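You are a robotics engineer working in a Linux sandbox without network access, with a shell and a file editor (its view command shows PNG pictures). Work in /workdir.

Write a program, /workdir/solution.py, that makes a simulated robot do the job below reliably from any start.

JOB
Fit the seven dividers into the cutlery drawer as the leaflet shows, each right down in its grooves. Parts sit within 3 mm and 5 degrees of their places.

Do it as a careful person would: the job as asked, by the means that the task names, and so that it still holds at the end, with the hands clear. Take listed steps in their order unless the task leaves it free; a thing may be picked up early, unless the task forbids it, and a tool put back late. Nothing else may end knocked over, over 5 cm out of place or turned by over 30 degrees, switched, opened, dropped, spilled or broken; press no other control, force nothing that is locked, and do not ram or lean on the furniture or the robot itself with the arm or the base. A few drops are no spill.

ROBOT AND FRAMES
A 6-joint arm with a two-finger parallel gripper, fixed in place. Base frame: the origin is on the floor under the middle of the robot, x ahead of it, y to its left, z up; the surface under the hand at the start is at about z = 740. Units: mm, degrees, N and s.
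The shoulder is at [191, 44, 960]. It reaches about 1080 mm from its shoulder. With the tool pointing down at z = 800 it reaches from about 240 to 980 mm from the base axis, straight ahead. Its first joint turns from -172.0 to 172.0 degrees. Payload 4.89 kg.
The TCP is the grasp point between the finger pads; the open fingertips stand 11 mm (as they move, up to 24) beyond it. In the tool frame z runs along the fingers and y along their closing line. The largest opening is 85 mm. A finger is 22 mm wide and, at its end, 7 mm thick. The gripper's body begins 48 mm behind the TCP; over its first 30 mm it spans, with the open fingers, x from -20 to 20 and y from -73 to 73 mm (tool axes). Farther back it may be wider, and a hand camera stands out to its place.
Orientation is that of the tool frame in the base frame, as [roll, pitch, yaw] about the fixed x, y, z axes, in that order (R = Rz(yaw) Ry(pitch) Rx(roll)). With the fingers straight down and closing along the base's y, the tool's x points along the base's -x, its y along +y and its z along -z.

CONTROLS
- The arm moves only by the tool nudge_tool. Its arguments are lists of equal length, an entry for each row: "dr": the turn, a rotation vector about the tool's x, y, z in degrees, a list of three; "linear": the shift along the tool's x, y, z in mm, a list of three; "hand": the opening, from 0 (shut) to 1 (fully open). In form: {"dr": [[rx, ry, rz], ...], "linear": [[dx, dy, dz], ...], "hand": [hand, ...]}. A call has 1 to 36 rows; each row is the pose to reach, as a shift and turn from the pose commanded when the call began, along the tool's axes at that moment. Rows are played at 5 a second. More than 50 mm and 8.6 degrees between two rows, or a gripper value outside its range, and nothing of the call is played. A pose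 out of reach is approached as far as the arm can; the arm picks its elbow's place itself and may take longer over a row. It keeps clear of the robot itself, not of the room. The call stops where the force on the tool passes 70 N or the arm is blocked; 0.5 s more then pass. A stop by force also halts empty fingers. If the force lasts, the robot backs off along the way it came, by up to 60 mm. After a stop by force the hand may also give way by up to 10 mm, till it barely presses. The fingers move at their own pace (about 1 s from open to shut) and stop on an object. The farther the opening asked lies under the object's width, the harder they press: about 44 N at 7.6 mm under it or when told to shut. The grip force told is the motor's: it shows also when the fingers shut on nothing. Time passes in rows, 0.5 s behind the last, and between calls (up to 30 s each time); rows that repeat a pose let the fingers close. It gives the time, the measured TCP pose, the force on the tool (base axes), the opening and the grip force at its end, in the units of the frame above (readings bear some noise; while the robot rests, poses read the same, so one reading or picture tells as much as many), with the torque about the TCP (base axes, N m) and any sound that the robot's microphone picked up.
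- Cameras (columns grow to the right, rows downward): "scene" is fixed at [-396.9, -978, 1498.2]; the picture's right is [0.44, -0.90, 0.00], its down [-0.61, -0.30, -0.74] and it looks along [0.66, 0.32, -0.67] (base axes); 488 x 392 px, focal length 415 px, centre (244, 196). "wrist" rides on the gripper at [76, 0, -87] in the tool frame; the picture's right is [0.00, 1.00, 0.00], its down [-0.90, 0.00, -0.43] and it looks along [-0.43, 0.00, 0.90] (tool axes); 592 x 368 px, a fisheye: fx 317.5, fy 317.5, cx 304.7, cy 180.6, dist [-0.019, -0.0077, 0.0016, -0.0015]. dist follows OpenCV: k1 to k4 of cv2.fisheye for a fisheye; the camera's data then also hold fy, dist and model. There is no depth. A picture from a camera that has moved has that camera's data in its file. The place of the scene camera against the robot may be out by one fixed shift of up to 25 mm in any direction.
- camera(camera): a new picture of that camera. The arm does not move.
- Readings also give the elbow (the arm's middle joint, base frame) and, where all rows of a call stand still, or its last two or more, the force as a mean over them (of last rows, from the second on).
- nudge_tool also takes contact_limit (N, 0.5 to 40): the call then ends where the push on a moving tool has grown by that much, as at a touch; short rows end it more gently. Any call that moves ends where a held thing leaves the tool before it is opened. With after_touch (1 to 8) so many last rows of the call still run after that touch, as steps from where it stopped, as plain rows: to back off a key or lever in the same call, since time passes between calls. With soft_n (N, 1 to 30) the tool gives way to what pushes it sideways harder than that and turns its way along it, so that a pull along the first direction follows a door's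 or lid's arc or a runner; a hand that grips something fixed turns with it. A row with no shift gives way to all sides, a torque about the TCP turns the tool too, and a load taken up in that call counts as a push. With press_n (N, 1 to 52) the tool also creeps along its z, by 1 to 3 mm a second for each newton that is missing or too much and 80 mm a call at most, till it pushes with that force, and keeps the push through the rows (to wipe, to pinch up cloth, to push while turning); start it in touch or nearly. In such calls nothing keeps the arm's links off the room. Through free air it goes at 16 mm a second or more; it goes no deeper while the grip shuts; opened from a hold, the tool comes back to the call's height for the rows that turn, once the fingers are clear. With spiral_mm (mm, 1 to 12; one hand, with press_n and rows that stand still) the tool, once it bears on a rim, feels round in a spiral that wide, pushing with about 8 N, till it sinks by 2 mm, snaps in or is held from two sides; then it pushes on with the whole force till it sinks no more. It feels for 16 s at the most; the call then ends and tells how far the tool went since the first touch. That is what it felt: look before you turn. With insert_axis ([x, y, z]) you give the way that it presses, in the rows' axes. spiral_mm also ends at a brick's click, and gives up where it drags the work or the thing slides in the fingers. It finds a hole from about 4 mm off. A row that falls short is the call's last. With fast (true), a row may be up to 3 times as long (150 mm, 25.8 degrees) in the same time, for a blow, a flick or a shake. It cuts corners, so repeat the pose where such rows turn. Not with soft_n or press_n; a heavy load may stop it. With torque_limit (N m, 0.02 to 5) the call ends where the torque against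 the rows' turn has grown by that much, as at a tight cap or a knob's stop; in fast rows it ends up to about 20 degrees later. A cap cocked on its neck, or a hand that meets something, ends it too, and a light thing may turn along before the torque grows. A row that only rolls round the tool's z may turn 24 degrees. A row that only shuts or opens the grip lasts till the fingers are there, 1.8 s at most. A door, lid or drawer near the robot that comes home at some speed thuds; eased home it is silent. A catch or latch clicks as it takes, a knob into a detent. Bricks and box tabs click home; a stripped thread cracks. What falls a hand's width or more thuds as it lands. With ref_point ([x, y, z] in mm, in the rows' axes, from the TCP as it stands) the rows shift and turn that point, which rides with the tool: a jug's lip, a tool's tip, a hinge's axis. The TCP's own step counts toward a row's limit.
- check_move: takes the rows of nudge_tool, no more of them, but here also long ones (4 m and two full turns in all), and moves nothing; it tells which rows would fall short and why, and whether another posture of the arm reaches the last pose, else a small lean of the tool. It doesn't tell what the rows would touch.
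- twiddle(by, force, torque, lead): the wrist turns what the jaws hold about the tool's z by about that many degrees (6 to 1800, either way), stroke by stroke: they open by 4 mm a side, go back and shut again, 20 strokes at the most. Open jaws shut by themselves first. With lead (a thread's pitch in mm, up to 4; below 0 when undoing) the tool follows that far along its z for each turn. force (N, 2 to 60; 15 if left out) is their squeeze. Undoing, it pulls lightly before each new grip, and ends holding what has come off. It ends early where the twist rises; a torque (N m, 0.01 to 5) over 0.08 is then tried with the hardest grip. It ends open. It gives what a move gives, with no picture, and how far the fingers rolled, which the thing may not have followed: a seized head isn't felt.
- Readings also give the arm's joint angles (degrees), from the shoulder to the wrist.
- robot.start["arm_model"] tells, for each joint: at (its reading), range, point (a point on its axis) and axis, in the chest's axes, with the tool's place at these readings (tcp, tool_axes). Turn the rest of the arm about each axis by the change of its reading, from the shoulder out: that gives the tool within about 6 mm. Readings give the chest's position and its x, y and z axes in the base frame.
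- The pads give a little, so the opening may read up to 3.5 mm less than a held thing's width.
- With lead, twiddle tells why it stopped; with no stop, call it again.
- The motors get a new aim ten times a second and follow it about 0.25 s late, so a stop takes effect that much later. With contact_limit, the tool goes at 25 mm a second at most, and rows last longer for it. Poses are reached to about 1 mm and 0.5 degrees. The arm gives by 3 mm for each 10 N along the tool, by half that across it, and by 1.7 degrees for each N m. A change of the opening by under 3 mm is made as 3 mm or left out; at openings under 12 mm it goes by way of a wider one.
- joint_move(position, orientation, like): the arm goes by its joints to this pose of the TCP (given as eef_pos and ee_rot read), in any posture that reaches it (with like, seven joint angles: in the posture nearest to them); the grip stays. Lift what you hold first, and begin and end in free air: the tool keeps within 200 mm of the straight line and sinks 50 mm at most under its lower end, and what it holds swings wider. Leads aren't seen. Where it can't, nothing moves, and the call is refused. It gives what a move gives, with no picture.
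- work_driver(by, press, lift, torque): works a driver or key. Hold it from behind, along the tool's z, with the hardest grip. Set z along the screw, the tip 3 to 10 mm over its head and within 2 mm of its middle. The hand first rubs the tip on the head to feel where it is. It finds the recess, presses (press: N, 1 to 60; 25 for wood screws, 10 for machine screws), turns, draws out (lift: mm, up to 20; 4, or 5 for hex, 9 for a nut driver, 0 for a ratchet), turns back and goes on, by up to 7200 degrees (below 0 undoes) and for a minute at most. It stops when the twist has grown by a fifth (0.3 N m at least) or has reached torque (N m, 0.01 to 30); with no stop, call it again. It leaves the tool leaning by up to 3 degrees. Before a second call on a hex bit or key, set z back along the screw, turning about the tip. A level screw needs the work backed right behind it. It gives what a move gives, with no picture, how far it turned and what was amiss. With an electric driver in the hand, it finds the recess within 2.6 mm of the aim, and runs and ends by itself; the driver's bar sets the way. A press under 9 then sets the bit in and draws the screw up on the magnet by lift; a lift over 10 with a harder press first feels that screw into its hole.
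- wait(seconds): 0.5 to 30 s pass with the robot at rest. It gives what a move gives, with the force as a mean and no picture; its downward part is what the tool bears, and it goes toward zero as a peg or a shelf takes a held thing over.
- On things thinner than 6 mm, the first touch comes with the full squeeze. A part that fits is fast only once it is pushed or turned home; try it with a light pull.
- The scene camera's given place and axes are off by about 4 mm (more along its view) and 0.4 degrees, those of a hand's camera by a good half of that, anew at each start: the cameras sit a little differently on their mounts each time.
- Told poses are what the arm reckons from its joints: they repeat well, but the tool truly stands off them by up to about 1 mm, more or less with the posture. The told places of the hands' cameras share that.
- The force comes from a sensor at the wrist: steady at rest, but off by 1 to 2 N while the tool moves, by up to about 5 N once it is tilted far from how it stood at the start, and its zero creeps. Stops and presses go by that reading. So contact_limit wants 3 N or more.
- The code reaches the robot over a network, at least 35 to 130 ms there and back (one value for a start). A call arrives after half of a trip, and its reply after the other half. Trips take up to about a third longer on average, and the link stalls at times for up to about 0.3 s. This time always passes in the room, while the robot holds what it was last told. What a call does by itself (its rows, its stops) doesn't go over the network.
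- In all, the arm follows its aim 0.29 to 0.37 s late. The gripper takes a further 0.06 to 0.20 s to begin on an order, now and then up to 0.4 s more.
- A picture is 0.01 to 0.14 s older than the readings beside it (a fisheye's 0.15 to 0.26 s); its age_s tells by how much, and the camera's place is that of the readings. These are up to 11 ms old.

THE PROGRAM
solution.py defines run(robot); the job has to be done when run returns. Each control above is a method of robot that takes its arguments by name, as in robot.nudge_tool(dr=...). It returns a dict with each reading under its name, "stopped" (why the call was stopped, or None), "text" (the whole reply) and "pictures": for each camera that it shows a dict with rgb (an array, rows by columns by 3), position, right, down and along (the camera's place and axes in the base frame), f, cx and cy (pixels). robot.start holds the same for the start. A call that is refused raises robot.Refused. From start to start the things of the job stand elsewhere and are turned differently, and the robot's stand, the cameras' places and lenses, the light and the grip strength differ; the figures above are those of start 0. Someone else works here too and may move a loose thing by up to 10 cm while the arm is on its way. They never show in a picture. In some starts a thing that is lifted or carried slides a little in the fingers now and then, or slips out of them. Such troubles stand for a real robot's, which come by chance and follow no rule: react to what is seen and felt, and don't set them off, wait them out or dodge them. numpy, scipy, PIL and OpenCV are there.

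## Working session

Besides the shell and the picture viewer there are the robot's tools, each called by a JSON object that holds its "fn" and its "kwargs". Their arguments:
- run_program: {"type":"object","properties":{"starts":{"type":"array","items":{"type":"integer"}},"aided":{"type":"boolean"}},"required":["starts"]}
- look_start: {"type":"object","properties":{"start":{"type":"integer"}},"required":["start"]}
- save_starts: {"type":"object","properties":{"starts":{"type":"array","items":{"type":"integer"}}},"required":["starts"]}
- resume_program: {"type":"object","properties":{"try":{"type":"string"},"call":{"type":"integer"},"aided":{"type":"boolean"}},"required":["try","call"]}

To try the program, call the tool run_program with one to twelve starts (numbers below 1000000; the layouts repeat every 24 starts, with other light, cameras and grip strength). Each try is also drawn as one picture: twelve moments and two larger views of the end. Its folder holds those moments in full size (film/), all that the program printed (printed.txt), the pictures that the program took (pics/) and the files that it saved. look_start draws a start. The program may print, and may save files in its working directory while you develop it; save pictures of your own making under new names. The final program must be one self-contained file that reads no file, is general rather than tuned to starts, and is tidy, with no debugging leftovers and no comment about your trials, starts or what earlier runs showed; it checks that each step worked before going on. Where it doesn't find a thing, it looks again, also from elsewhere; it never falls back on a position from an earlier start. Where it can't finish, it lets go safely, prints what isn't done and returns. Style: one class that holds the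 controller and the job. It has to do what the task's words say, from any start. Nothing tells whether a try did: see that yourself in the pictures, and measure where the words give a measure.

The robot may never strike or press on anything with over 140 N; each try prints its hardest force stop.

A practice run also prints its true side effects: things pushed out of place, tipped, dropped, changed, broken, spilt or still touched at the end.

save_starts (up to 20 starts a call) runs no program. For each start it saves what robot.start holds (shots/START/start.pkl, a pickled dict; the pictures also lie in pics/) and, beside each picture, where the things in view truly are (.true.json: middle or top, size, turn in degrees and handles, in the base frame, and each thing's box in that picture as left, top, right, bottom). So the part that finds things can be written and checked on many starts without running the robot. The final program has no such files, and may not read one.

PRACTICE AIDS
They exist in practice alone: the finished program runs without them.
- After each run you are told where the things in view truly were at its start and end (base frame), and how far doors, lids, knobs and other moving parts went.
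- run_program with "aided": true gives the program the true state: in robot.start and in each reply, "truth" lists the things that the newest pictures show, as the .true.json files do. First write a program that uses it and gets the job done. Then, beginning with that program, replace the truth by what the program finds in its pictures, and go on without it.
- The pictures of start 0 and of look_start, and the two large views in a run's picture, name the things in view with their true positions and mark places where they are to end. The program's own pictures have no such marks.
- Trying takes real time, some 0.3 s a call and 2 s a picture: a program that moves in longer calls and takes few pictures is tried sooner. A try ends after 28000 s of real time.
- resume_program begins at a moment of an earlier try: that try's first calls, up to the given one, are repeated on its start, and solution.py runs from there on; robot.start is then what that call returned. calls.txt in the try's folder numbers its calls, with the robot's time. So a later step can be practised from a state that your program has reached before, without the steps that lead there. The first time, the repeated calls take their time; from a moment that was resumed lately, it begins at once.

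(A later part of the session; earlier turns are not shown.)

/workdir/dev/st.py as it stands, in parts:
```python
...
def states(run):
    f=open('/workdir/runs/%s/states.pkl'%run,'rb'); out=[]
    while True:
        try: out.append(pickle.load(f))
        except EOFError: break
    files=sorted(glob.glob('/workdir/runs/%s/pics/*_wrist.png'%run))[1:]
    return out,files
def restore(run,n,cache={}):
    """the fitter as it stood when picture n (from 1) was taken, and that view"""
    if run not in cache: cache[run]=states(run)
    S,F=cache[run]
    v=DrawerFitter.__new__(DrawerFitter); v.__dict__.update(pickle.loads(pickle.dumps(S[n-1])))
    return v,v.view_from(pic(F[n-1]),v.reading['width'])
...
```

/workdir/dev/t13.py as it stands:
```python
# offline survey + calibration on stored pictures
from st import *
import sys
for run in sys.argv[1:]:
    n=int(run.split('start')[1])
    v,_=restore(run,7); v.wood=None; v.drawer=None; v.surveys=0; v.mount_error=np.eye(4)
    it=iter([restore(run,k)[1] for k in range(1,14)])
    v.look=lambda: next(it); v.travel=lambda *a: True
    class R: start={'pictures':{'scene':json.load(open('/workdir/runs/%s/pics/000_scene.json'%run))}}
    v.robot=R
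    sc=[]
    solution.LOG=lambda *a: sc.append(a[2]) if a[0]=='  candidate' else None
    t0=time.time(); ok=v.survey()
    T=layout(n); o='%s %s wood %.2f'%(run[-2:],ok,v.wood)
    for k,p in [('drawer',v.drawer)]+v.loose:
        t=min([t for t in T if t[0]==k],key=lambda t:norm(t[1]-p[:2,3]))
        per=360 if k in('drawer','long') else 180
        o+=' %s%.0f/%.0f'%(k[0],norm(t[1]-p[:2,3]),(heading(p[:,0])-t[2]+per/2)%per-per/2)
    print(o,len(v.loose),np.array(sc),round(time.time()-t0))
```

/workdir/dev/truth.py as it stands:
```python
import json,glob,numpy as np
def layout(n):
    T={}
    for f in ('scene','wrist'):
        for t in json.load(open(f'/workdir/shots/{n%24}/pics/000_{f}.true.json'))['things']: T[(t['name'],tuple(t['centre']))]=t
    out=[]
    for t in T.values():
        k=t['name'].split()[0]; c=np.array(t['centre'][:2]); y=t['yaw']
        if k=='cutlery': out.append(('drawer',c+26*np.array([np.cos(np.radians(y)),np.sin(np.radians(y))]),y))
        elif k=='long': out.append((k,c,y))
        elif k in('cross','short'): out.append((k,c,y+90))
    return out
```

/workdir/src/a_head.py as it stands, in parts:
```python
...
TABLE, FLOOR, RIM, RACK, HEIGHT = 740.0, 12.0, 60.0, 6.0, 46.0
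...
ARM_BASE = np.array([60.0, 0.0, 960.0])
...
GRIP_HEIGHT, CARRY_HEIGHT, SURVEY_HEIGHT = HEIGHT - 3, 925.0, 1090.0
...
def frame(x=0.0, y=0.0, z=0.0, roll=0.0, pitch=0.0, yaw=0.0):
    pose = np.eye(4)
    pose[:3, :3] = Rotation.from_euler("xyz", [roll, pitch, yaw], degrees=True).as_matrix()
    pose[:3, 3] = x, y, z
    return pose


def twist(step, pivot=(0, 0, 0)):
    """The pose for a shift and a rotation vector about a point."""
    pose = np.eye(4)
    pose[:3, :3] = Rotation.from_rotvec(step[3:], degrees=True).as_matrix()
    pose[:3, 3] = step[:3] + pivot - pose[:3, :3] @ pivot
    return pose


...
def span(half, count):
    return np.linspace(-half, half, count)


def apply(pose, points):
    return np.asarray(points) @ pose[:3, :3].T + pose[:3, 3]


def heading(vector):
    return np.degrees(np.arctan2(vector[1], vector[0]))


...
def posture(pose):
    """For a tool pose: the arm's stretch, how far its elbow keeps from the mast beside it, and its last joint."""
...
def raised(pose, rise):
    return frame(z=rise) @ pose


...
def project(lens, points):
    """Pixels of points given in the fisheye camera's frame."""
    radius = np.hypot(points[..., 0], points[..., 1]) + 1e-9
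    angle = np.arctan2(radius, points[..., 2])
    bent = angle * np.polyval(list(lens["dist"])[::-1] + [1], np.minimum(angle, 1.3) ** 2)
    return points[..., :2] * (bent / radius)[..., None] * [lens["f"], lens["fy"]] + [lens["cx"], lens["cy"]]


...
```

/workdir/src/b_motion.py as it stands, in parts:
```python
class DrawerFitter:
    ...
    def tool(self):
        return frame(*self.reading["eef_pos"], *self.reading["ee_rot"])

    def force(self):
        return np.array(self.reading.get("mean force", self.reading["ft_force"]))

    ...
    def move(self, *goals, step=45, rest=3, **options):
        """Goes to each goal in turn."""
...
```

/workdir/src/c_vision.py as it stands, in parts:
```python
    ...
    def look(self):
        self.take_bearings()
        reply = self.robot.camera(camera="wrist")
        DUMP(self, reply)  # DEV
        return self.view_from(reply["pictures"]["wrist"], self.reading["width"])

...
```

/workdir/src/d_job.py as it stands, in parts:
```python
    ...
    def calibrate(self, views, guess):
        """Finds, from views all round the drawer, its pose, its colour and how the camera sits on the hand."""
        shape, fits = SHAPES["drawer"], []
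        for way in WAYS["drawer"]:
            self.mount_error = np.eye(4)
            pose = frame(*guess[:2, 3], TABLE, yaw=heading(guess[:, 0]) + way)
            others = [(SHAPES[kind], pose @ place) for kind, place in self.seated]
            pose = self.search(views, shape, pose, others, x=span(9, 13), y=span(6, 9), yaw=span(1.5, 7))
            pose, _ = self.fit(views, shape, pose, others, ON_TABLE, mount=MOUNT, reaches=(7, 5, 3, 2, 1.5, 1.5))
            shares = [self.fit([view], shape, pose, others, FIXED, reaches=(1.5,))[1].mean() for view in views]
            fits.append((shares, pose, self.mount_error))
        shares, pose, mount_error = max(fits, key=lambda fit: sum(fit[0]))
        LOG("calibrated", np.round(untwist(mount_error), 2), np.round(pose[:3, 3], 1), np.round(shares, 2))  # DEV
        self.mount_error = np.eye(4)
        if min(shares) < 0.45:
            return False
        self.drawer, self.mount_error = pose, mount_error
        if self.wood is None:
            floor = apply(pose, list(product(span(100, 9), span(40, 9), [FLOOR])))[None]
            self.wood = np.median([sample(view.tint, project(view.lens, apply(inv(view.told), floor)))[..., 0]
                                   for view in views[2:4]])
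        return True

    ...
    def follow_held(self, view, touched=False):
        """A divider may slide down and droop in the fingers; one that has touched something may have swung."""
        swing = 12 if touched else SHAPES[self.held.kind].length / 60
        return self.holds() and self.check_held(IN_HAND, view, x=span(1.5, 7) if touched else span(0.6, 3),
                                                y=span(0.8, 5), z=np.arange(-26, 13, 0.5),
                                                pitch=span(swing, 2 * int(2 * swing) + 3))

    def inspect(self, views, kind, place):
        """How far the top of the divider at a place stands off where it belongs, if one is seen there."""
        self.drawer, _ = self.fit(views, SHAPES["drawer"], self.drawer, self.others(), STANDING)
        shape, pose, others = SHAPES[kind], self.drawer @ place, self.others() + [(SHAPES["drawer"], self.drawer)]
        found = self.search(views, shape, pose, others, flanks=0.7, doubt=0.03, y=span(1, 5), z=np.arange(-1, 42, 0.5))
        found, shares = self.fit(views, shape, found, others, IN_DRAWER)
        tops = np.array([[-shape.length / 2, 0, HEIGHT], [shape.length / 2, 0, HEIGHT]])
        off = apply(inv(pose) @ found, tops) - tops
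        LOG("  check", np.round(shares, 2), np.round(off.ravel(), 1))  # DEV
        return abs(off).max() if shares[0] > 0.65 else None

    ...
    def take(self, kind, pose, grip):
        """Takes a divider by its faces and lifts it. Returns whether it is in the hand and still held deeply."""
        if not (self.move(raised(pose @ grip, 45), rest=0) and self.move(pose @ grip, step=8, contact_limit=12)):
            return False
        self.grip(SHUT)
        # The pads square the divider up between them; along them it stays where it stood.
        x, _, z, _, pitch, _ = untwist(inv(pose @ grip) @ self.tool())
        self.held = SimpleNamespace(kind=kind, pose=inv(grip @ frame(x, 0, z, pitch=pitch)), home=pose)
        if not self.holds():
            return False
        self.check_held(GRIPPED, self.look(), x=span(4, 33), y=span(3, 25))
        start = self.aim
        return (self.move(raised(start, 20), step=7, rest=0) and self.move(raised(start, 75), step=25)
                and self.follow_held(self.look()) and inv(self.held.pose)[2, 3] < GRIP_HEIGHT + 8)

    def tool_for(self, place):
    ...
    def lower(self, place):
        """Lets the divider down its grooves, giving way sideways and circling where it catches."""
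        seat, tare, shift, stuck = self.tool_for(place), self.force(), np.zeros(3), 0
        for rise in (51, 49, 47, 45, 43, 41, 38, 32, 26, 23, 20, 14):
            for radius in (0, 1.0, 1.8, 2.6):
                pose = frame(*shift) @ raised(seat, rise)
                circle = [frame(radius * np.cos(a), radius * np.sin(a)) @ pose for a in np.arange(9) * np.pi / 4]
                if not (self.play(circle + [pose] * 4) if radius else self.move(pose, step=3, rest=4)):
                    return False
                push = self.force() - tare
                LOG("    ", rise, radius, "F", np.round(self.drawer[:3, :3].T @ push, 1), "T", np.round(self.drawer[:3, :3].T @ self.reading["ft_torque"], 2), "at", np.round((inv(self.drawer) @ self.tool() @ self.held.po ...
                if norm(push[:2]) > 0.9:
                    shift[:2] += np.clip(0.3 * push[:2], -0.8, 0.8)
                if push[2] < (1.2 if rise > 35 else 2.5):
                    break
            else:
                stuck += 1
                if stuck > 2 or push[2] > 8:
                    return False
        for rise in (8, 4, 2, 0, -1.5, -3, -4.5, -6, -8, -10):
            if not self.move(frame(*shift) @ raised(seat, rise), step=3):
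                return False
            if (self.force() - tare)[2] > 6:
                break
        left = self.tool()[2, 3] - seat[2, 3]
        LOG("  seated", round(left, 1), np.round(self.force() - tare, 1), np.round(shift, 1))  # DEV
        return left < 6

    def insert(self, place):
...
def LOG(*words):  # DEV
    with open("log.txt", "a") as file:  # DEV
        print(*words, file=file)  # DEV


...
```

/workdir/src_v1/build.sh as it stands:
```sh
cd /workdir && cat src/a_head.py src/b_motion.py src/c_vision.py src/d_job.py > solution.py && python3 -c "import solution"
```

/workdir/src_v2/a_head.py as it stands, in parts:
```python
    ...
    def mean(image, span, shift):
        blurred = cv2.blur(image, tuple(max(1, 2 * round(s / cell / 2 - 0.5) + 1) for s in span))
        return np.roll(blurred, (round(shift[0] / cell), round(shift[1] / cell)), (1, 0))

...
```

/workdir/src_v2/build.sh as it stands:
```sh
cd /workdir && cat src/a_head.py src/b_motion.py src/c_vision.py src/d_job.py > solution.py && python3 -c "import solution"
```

```bash
cd /workdir && python3 - <<'E'
p='src/d_job.py'; s=open(p).read()
s=s.replace('''    def inspect(''','''    def trim_mount(self):
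        """The pads centre the divider between them, so any offset that the camera sees comes of its own lean."""
        offset, far = apply(self.held.pose, [0, 0, HEIGHT])[1], 250
        lean = twist(np.array([0, 0, 0, -np.degrees(offset / far), 0, 0]), (0, 0, far))
        self.mount_error = inv(self.told_mount) @ lean @ self.told_mount @ self.mount_error
        self.held.pose = frame(y=-offset) @ self.held.pose

    def inspect(''')
s=s.replace('''        return (self.move(raised(start, 20), step=7, rest=0) and self.move(raised(start, 75), step=25)
                and self.follow_held(self.look()) and inv(self.held.pose)[2, 3] < GRIP_HEIGHT + 8)
''','''        lifted = self.move(raised(start, 20), step=7, rest=0) and self.move(raised(start, 75), step=25)
        if not (lifted and self.follow_held(self.look())):
            return False
        self.trim_mount()
        return inv(self.held.pose)[2, 3] < GRIP_HEIGHT + 8
''')
s=s.replace("x=span(9, 13), y=span(6, 9), yaw=span(1.5, 7))","x=span(15, 21), y=span(15, 21), yaw=span(2, 9))").replace("if min(shares) < 0.45:","if np.mean(shares) < 0.65:")
s=s.replace('''        left = self.tool()[2, 3] - seat[2, 3]
        LOG("  seated", round(left, 1), np.round(self.force() - tare, 1), np.round(shift, 1))  # DEV
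        return left < 6
''','''        LOG("  seated", round(self.tool()[2, 3] - seat[2, 3], 1), np.round(self.force() - tare, 1), np.round(shift, 1))  # DEV
        return True
''')
open(p,'w').write(s)
E
sh src/build.sh; cd dev; python3 t13.py 021_start128 | cut -c1-120; python3 - <<'E'
from st import *
def best(run,p,rng,k=3):
    S,F=states(run); out=[]
    for n in rng:
        v,w=restore(run,n); c=apply(inv(w.told),p); u=project(w.lens,c)
        if 60<u[0]<530 and 40<u[1]<260: out.append((norm(c),n,u,w))
    out.sort(key=lambda o:o[0]); r=[]
    for d,n,u,w in out[:k]:
        M=np.array([[1.5,0,200-1.5*u[0]],[0,1.5,150-1.5*u[1]]]); r.append(cv2.warpAffine(w.lens['rgb'][:,:,::-1].copy(),M,(400,300)))
    return np.hstack(r+[np.zeros((300,400,3),np.uint8)]*(k-len(r)))
n31=len(states('017_start31')[0])
t=[t for t in states('017_start31')[0][-1]['truth']+states('017_start31')[0][-3]['truth'] if 'divider' in t['name'] and t['tilt']>20]; print(t[:1])
cv2.imwrite('/tmp/a.png',np.vstack([best('021_start129',[27,-782,753],range(31,61)),best('021_start131',[541,-505,743],range(61,90)),best('017_start31',t[0]['centre'],range(n31-7,n31+1))]))
E
```

```text
28 True wood 0.15 d2/-0 l1/-0 l1/-0 c1/-0 s1/0 s1/-0 s2/-0 s2/0 7 [0.64 0.7  0.64 0.7  0.82 0.77 0.77 0.72] 7
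[{'name': 'short divider', 'centre': [590.0, -253.0, 753.0], 'size': [6.0, 69.0, 46.0], 'yaw': 32.0, 'tilt': 118, 'foot_top_z': [740.0, 767.0]}]
```

View /tmp/a.png

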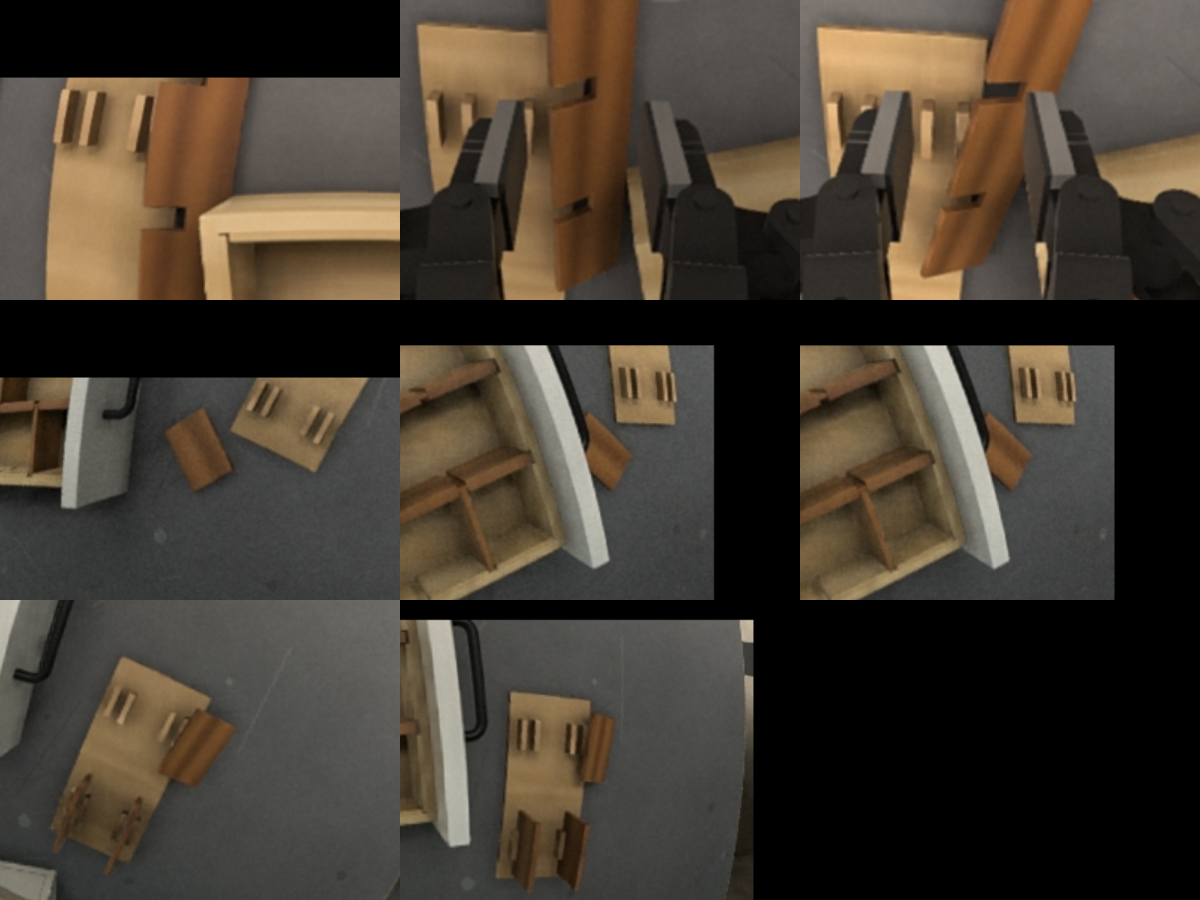

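```bash
cd /workdir
cd dev; cat > t24.py <<'E'
from off import *
def sinj5(pose):
    wrist=pose[:3,3]-242*pose[:3,2]-ARM_BASE
    first=heading(wrist)-np.degrees(np.arcsin(min(1,133.6/norm(wrist[:2]))))
    side=frame(yaw=first)[:3,1]; l=np.cross(pose[:3,2],side); return -l[2]
for n in range(24):
    T=layout(n); d=[t for t in T if t[0]=='drawer'][0]; D=frame(*d[1],TABLE,yaw=d[2]); o='%2d'%n
    near=np.sign(apply(inv(D),ARM_BASE)[1])
    for end in (near,-near):
        for dx in (1,-1):
            r=[]
            for up in (1,-1):
                P=np.eye(4); z=np.array([dx,0,0.]); y=np.array([0,0,up*1.]); P[:3,:3]=np.c_[np.cross(y,z),y,z]; P[:3,3]=[-211-dx*10,end*143,118]
                P=D@P; st,room,last=posture(P); r.append(last)
            o+=' | %s%+d s%.2f st%3.0f rm%3.0f j7 %4.0f %4.0f'%('N' if end==near else 'F',dx,sinj5(P),st,room,*r) if sinj5(P)>.1 else ''
    print(o)
E
python3 t24.py
```

```text
 0 | N+1 s0.11 st505 rm 78 j7  -90   90 | N-1 s0.72 st566 rm 29 j7  -90   90 | F-1 s0.52 st825 rm 70 j7  -90   90
 1 | N-1 s0.84 st605 rm 19 j7  -90   90 | F-1 s0.65 st835 rm 61 j7  -90   90
 2 | N+1 s0.39 st554 rm 85 j7  -90   90 | N-1 s0.58 st465 rm 22 j7  -90   90 | F+1 s0.26 st806 rm 99 j7  -90   90 | F-1 s0.38 st748 rm 53 j7  -90   90
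 3 | N-1 s0.77 st652 rm 36 j7  -90   90 | F-1 s0.58 st897 rm 71 j7  -90   90
 4 | N+1 s0.94 st774 rm 15 j7  -90   90 | F+1 s0.80 st952 rm 42 j7  -90   90
 5 | N+1 s0.17 st518 rm 83 j7  -90   90 | N-1 s0.69 st548 rm 31 j7  -90   90 | F+1 s0.11 st793 rm100 j7  -90   90 | F-1 s0.49 st813 rm 69 j7  -90   90
 6 | N-1 s0.88 st537 rm 14 j7  -90   90 | F-1 s0.67 st763 rm 49 j7  -90   90
 7 | N+1 s0.36 st411 rm 85 j7  -90   90 | N-1 s0.81 st386 rm  9 j7  -90   90 | F+1 s0.21 st666 rm 89 j7  -90   90 | F-1 s0.53 st651 rm 44 j7  -90   90
 8 | N+1 s0.28 st664 rm 88 j7  -90   90 | N-1 s0.50 st616 rm 39 j7  -90   90 | F+1 s0.20 st931 rm103 j7  -90   90 | F-1 s0.35 st897 rm 71 j7  -90   90
 9 | N-1 s0.87 st632 rm 24 j7  -90   90 | F-1 s0.69 st851 rm 64 j7  -90   90
10 | N+1 s0.87 st807 rm 28 j7  -90   90 | F+1 s0.72 st1014 rm 47 j7  -90   90
11 | N-1 s0.78 st590 rm 23 j7  -90   90 | F-1 s0.58 st837 rm 64 j7  -90   90
12 | N+1 s0.31 st529 rm 87 j7  -90   90 | N-1 s0.64 st488 rm 27 j7  -90   90 | F+1 s0.21 st791 rm101 j7  -90   90 | F-1 s0.43 st764 rm 59 j7  -90   90
13 | N+1 s0.38 st607 rm 84 j7  -90   90 | N-1 s0.51 st515 rm 25 j7  -90   90 | F+1 s0.26 st862 rm100 j7  -90   90 | F-1 s0.34 st799 rm 58 j7  -90   90
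14 | N+1 s0.17 st451 rm 69 j7  -90   90 | N-1 s0.77 st497 rm 11 j7  -90   90 | F+1 s0.11 st725 rm 81 j7  -90   90 | F-1 s0.54 st755 rm 45 j7  -90   90
15 | N-1 s0.72 st598 rm 26 j7  -90   90 | F-1 s0.53 st855 rm 65 j7  -90   90
16 | N+1 s0.16 st522 rm 72 j7  -90   90 | N-1 s0.69 st558 rm 21 j7  -90   90 | F+1 s0.10 st798 rm 90 j7  -90   90 | F-1 s0.49 st822 rm 61 j7  -90   90
17 | N+1 s0.11 st411 rm 75 j7  -90   90 | N-1 s0.82 st494 rm 18 j7  -90   90 | F-1 s0.59 st743 rm 52 j7  -90   90
18 | N+1 s0.97 st912 rm 41 j7  -90   90 | F+1 s0.88 st1052 rm 57 j7  -90   90
19 | N-1 s0.83 st567 rm 58 j7  -90   90 | F-1 s0.62 st805 rm 96 j7  -90   90
20 | N+1 s0.19 st518 rm 78 j7  -90   90 | N-1 s0.69 st539 rm 25 j7  -90   90 | F+1 s0.12 st791 rm 95 j7  -90   90 | F-1 s0.49 st805 rm 61 j7  -90   90
21 | N+1 s0.41 st568 rm 87 j7  -90   90 | N-1 s0.56 st470 rm 24 j7  -90   90 | F+1 s0.27 st819 rm105 j7  -90   90 | F-1 s0.36 st754 rm 55 j7  -90   90
22 | N-1 s0.77 st603 rm 25 j7  -90   90 | F-1 s0.57 st852 rm 64 j7  -90   90
23 | N+1 s0.19 st392 rm 77 j7  -90   90 | N-1 s0.83 st449 rm 12 j7  -90   90 | F+1 s0.11 st664 rm 86 j7  -90   90 | F-1 s0.58 st700 rm 47 j7  -90   90
```

```bash
cd /workdir && wc -l src/*.py && cat src/build.sh && cat src/a_head.py
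```

```text
  286 src/a_head.py
   67 src/b_motion.py
  151 src/c_vision.py
  325 src/d_job.py
  829 total
cd /workdir && cat src/a_head.py src/b_motion.py src/c_vision.py src/d_job.py > solution.py && python3 -c "import solution"
"""Fits the seven dividers into the cutlery drawer, in the order and at the places that the leaflet shows.

Things are found by colour in pictures of the hand camera and then measured by fitting the edges of box models.
Above the drawer one picture gives both the grooves and the held divider; the last millimetre is felt by force.
Poses are 4 x 4 matrices in the base frame; units are mm, degrees and N.
"""
from itertools import product
from types import SimpleNamespace

import cv2
import numpy as np
from numpy.linalg import inv, norm
from scipy.spatial.transform import Rotation

# The drawer's frame lies on the table under the middle of its inside, with x away from the handle.
# A divider's frame lies in the middle of its lower edge, with x along it.
TABLE, FLOOR, RIM, RACK, HEIGHT = 740.0, 12.0, 60.0, 6.0, 46.0
LANE, SHORT_SLOTS, CROSS_SLOT = 36.67, (-130.0, -70.0, -10.0), 70.0

# The leaflet's steps: kind, x, y and turn in the drawer's frame.
LEAFLET = [("long", 0, LANE, 0), ("long", 0, -LANE, 0), ("cross", CROSS_SLOT, 0, 90),
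           ("short", -130, 73.6, 90), ("short", -10, 73.6, 90), ("short", -70, 0, 90), ("short", -130, -73.6, 90)]

# The ways round that look different, and where along each divider the fingers have room, the best first.
WAYS = {"drawer": (0, 180), "long": (0, 180), "cross": (0,), "short": (0,)}
GRIP_POINTS = {"long": (10, 10, 25, -30, 40, -45, 95, -95), "cross": (70, -70, 80, -80), "short": (0,)}

ARM_BASE = np.array([60.0, 0.0, 960.0])
OPEN, AJAR, SHUT = 1.0, 0.38, 0.0
GRIP_HEIGHT, CARRY_HEIGHT, SURVEY_HEIGHT = HEIGHT - 3, 925.0, 1090.0

# How far a fit may expect each of a pose's six axes to be off.
AXES = ("x", "y", "z", "roll", "pitch", "yaw")
FIXED = (1e-6,) * 6
ON_TABLE = (5, 5, 1e-6, 1e-6, 1e-6, 3)
STANDING = (5, 5, 0.2, 0.02, 0.02, 3)
GRIPPED = (3, 1, 0.5, 0.02, 0.2, 0.3)
IN_HAND = (0.3, 0.5, 0.5, 0.02, 0.4, 0.3)
IN_DRAWER = (1.5, 0.7, 4, 0.7, 1.5, 0.5)
MOUNT = (3, 3, 3, 0.4, 0.4, 0.4)


def frame(x=0.0, y=0.0, z=0.0, roll=0.0, pitch=0.0, yaw=0.0):
    pose = np.eye(4)
    pose[:3, :3] = Rotation.from_euler("xyz", [roll, pitch, yaw], degrees=True).as_matrix()
    pose[:3, 3] = x, y, z
    return pose


def twist(step, pivot=(0, 0, 0)):
    """The pose for a shift and a rotation vector about a point."""
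    pose = np.eye(4)
    pose[:3, :3] = Rotation.from_rotvec(step[3:], degrees=True).as_matrix()
    pose[:3, 3] = step[:3] + pivot - pose[:3, :3] @ pivot
    return pose


def untwist(pose):
    return np.r_[pose[:3, 3], Rotation.from_matrix(pose[:3, :3]).as_rotvec(degrees=True)]


def span(half, count):
    return np.linspace(-half, half, count)


def apply(pose, points):
    return np.asarray(points) @ pose[:3, :3].T + pose[:3, 3]


def heading(vector):
    return np.degrees(np.arctan2(vector[1], vector[0]))


def wrap(angle):
    return (angle + 180) % 360 - 180


def polar(pose):
    """A tool pose as distance and bearing from the arm's first axis, height, roll, pitch and yaw."""
    offset = pose[:3, 3] - ARM_BASE
    roll, pitch, yaw = Rotation.from_matrix(pose[:3, :3]).as_euler("xyz", degrees=True)
    return np.array([norm(offset[:2]), heading(offset), pose[2, 3], roll % 360, pitch, yaw])


def unpolar(radius, bearing, z, roll, pitch, yaw):
    x, y = ARM_BASE[:2] + radius * np.array([np.cos(np.radians(bearing)), np.sin(np.radians(bearing))])
    return frame(x, y, z, roll, pitch, yaw)


def posture(pose):
    """For a tool pose: the arm's stretch, how far its elbow keeps from the mast beside it, and its last joint."""
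    wrist = pose[:3, 3] - 242 * pose[:3, 2] - ARM_BASE
    first = heading(wrist) - np.degrees(np.arcsin(min(1, 133.6 / norm(wrist[:2]))))
    out, side, _ = frame(yaw=first)[:3, :3].T
    link = np.cross(pose[:3, 2], side)
    link /= norm(link)
    ahead, up = (wrist - 100 * link) @ out, (wrist - 100 * link)[2]
    stretch = np.hypot(ahead, up)
    bend = np.arccos(np.clip((425 ** 2 + stretch ** 2 - 392 ** 2) / (2 * 425 * stretch), -1, 1))
    lean = 90 - np.degrees(np.arctan2(up, ahead) + bend)
    return stretch, first + 106 + 0.6 * max(0, lean - 30), heading([-link @ pose[:3, 0], link @ pose[:3, 1]])


def reachable(pose):
    stretch, room, last = posture(pose)
    return 250 < stretch < 808 and room > 0 and abs(last) < 168


def within_reach(pose):
    """The pose itself, or a near one that the arm reaches."""
    for _ in range(80):
        if reachable(pose):
            break
        stretch, room, last = posture(pose)
        pose = unpolar(*polar(pose) + [10 * (int(stretch <= 250) - int(stretch >= 808)), int(room <= 0), 0, 0, 0,
                                       3 * np.sign(last) * (abs(last) >= 168)])
    return pose


def path(start, goal, step, turn=7.5):
    """Tool poses up to a goal, round the arm's base and the way round that the last joint allows."""
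    change = polar(goal) - polar(start)
    twisting = change[1] - posture(goal)[2] + posture(start)[2]
    change[5] = twisting + wrap(change[5] - twisting)
    way = np.hypot(norm(change[[0, 2]]), np.radians(change[1]) * max(polar(goal)[0], polar(start)[0]))
    count = int(max(way / step, norm(change[3:]) / turn)) + 1
    return [unpolar(*polar(start) + change * (k + 1) / count) for k in range(count)]


def raised(pose, rise):
    return frame(z=rise) @ pose


def at_height(pose, z):
    return raised(pose, z - pose[2, 3])


def between(half, slots, width):
    """The stretches of -half..half that the slots leave standing."""
    cuts = [-half] + [slot + side * width / 2 for slot in slots for side in (-1, 1)] + [half]
    return list(zip(cuts[::2], cuts[1::2]))


def solid(boxes, length, thickness):
    """A union of boxes, each given by its three ranges, with points sampled along its outer edges."""
    boxes = np.sort(np.array(boxes, float), axis=2)
    points, runs, outward = [], [], []
    for box, axis, sides in product(boxes, range(3), product((0, 1), repeat=2)):
        across = [k for k in range(3) if k != axis]
        count = int(max(np.ptp(box[axis]) / 4, np.clip(np.ptp(box[axis]) * 0.8, 3, 6)))
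        edge, out = np.zeros((count, 3)), np.zeros((2, 3))
        edge[:, axis] = np.linspace(*box[axis], count + 2)[1:-1]
        edge[:, across] = box[across, sides]
        out[[0, 1], across] = 2 * np.array(sides) - 1
        beside = edge[:, None, None] + 0.1 * (np.array([[1, 1], [1, -1], [-1, 1]]) @ out)[:, None]
        edge = edge[~((beside > boxes[..., 0]) & (beside < boxes[..., 1])).all(3).any((1, 2))]
        points += list(edge)
        runs += [np.eye(3)[axis]] * len(edge)
        outward += [out.sum(0)] * len(edge)
    points, outward = np.array(points), np.array(outward)
    # Edges are rounded, so they show a little inside the box.
    return SimpleNamespace(boxes=boxes, points=points - 0.2 * outward, skin=points + 0.1 * outward,
                           runs=np.array(runs), length=length, thickness=thickness)


def drawer_shape():
    boxes = [((-202, 202), (-117, 117), (0, FLOOR)), ((-220, -202), (-128, 128), (0, 95))]
    for side in (-1, 1):
        boxes += [((-202, 202), (108.5 * side, 117 * side), (FLOOR, RIM)),
                  ((193.5 * side, 202 * side), (-108.5, 108.5), (FLOOR, RIM))]
        boxes += [(x, (105 * side, 108.5 * side), (FLOOR, RIM))
                  for x in between(193.5, SHORT_SLOTS + (CROSS_SLOT,), 7.2)]
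        boxes += [((190 * side, 193.5 * side), y, (FLOOR, RIM)) for y in between(105, (-LANE, LANE), 11.2)]
    return solid(boxes, 404, 234)


def long_shape():
    web = [((x - 3.6, x + 3.6), (-2, 2), (0, HEIGHT)) for x in SHORT_SLOTS]
    under_notch = [((CROSS_SLOT - 3.6, CROSS_SLOT + 3.6), (-5, 5), (0, HEIGHT / 2))]
    full = [(x, (-5, 5), (0, HEIGHT)) for x in between(192.5, SHORT_SLOTS + (CROSS_SLOT,), 7.2)]
    return solid(web + under_notch + full, 385, 10)


def cross_shape():
    legs = [(x, (-3, 3), (0, HEIGHT / 2)) for x in between(107, (-LANE, LANE), 11.2)]
    return solid(legs + [((-107, 107), (-3, 3), (HEIGHT / 2, HEIGHT))], 214, 6)


SHAPES = {"drawer": drawer_shape(), "long": long_shape(), "cross": cross_shape(),
          "short": solid([((-34.4, 34.4), (-3, 3), (0, HEIGHT))], 68.8, 6)}


def gripper_boxes(width):
    """Boxes round the fingers and their links, in the tool's frame."""
    half, tip = width / 2, 25.5 - 12 * (width / 85) ** 2
    boxes = []
    for side in (-1, 1):
        boxes += [((-13, 13), (side * (half - 0.5), side * (half + 10)), (tip - 42, tip)),
                  ((-17, 17), (side * (half + 1), side * (half + 19)), (tip - 60, tip - 20)),
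                  ((-22, 22), (side * (half * 0.6 + 1), side * 76), (-60, tip - 46))]
    return np.sort(np.array(boxes, float), axis=2)


def hidden(points, eye, boxes):
    """Which of the points have one of the boxes between them and the eye."""
    way = (eye - points)[:, None, :, None]
    cuts = (boxes - points[:, None, :, None]) / np.where(abs(way) < 1e-9, 1e-9, way)
    enter, leave = cuts.min(3).max(2), cuts.max(3).min(2)
    return ((leave > enter) & (leave > 0) & (enter < 1)).any(1)


def camera_pose(picture):
    pose = frame(*picture["position"])
    pose[:3, :3] = Rotation.from_matrix(np.c_[picture["right"], picture["down"], picture["along"]]).as_matrix()
    return pose


def project(lens, points):
    """Pixels of points given in the fisheye camera's frame."""
    radius = np.hypot(points[..., 0], points[..., 1]) + 1e-9
    angle = np.arctan2(radius, points[..., 2])
    bent = angle * np.polyval(list(lens["dist"])[::-1] + [1], np.minimum(angle, 1.3) ** 2)
    return points[..., :2] * (bent / radius)[..., None] * [lens["f"], lens["fy"]] + [lens["cx"], lens["cy"]]


def sample(image, pixels):
    return cv2.remap(image, pixels.astype(np.float32), None, cv2.INTER_LINEAR)


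def edge_votes(image):
    """Eight pictures, one under the other, of how well an edge shows across each of eight directions."""
    column, row = np.meshgrid(*[np.arange(-4, 5)] * 2)
    votes = []
    for angle in np.arange(8) * np.pi / 8:
        across, along = np.cos(angle) * column + np.sin(angle) * row, np.cos(angle) * row - np.sin(angle) * column
        kernel = across * np.exp(-across ** 2 / 1.6 - along ** 2 / 6)
        change = (cv2.filter2D(image, -1, kernel / (kernel * across).sum()) ** 2).sum(2)
        vote = change / (change + 7 ** 2)
        votes.append(vote - cv2.blur(vote, (13, 13)))
    return np.vstack(votes)


def nearest_edges(image, pixels, normals, reach):
    """Offset and strength of the clearest change of colour near each point, along its normal."""
    offsets = np.arange(-np.ceil(reach) - 2.25, np.ceil(reach) + 2.3, 0.5)
    line = pixels[:, None] + offsets[:, None] * normals[:, None]
    along = (normals[:, ::-1] * [1, -1])[:, None]
    colours = sum(cv2.remap(image, (line + k * along).astype(np.float32), None, cv2.INTER_CUBIC,
                            borderMode=cv2.BORDER_REPLICATE) for k in (-1, 0, 1)) / 3
    strength, offsets = norm(colours[:, 3:] - colours[:, :-3], axis=2), offsets[1:-4] + 0.75
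    before, here, after = strength[:, :-2], strength[:, 1:-1], strength[:, 2:]
    peaks = here * ((here > before) & (here >= after))
    pick = np.arange(len(peaks)), np.argmax(peaks * np.exp(-(offsets / reach) ** 2), axis=1)
    fraction = 0.5 * (before - after)[pick] / np.minimum((before - 2 * here + after)[pick], -1e-6)
    return offsets[pick[1]] + 0.5 * np.clip(fraction, -1, 1), peaks[pick]


def best_bars(plan, cell, length, width, gap, count):
    """Column, row, turn and score of the rectangles that a plan fills best while it is empty round them."""
    size = len(plan)
    middle = (size - 1) / 2
    best, turns = np.full(plan.shape, -1.0, np.float32), np.zeros(plan.shape)

    def means(image, size, shifts):
        blurred = cv2.blur(image, tuple(max(1, 2 * round(side / cell / 2 - 0.5) + 1) for side in size))
        return [np.roll(blurred, np.round(np.array(shift) / cell).astype(int), (1, 0)) for shift in shifts]

    for turn in np.arange(0, 180, 2.0):
        rotation = cv2.getRotationMatrix2D((middle, middle), turn, 1)
        turned = cv2.warpAffine(plan, rotation, (size, size))
        pieces = means(turned, (23, width), [(x, 0) for x in span(length / 2 - 12, round(length / 23))])
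        sides = means(turned, (length, 6), [(0, y) for y in span(width / 2 + gap, 2)])
        ends = means(turned, (gap, width), [(x, 0) for x in span(length / 2 + 0.8 * gap, 2)])
        score = (np.min(pieces, 0) + np.mean(pieces, 0)) / 2 - 0.25 * sum(sides) - 0.6 * np.max(ends, 0)
        score = cv2.warpAffine(score, rotation, (size, size), flags=cv2.INTER_LINEAR | cv2.WARP_INVERSE_MAP)
        turns[score > best] = turn
        best = np.maximum(best, score)
    found = []
    for _ in range(count):
        row, column = np.unravel_index(np.argmax(best), best.shape)
        found.append((column, row, turns[row, column], best[row, column]))
        extent = (1.2 * length / cell, (width + 50) / cell)
        corners = cv2.boxPoints(((float(column), float(row)), extent, turns[row, column]))
        cv2.fillPoly(best, [corners.round().astype(np.int32)], -1)
    return found
```

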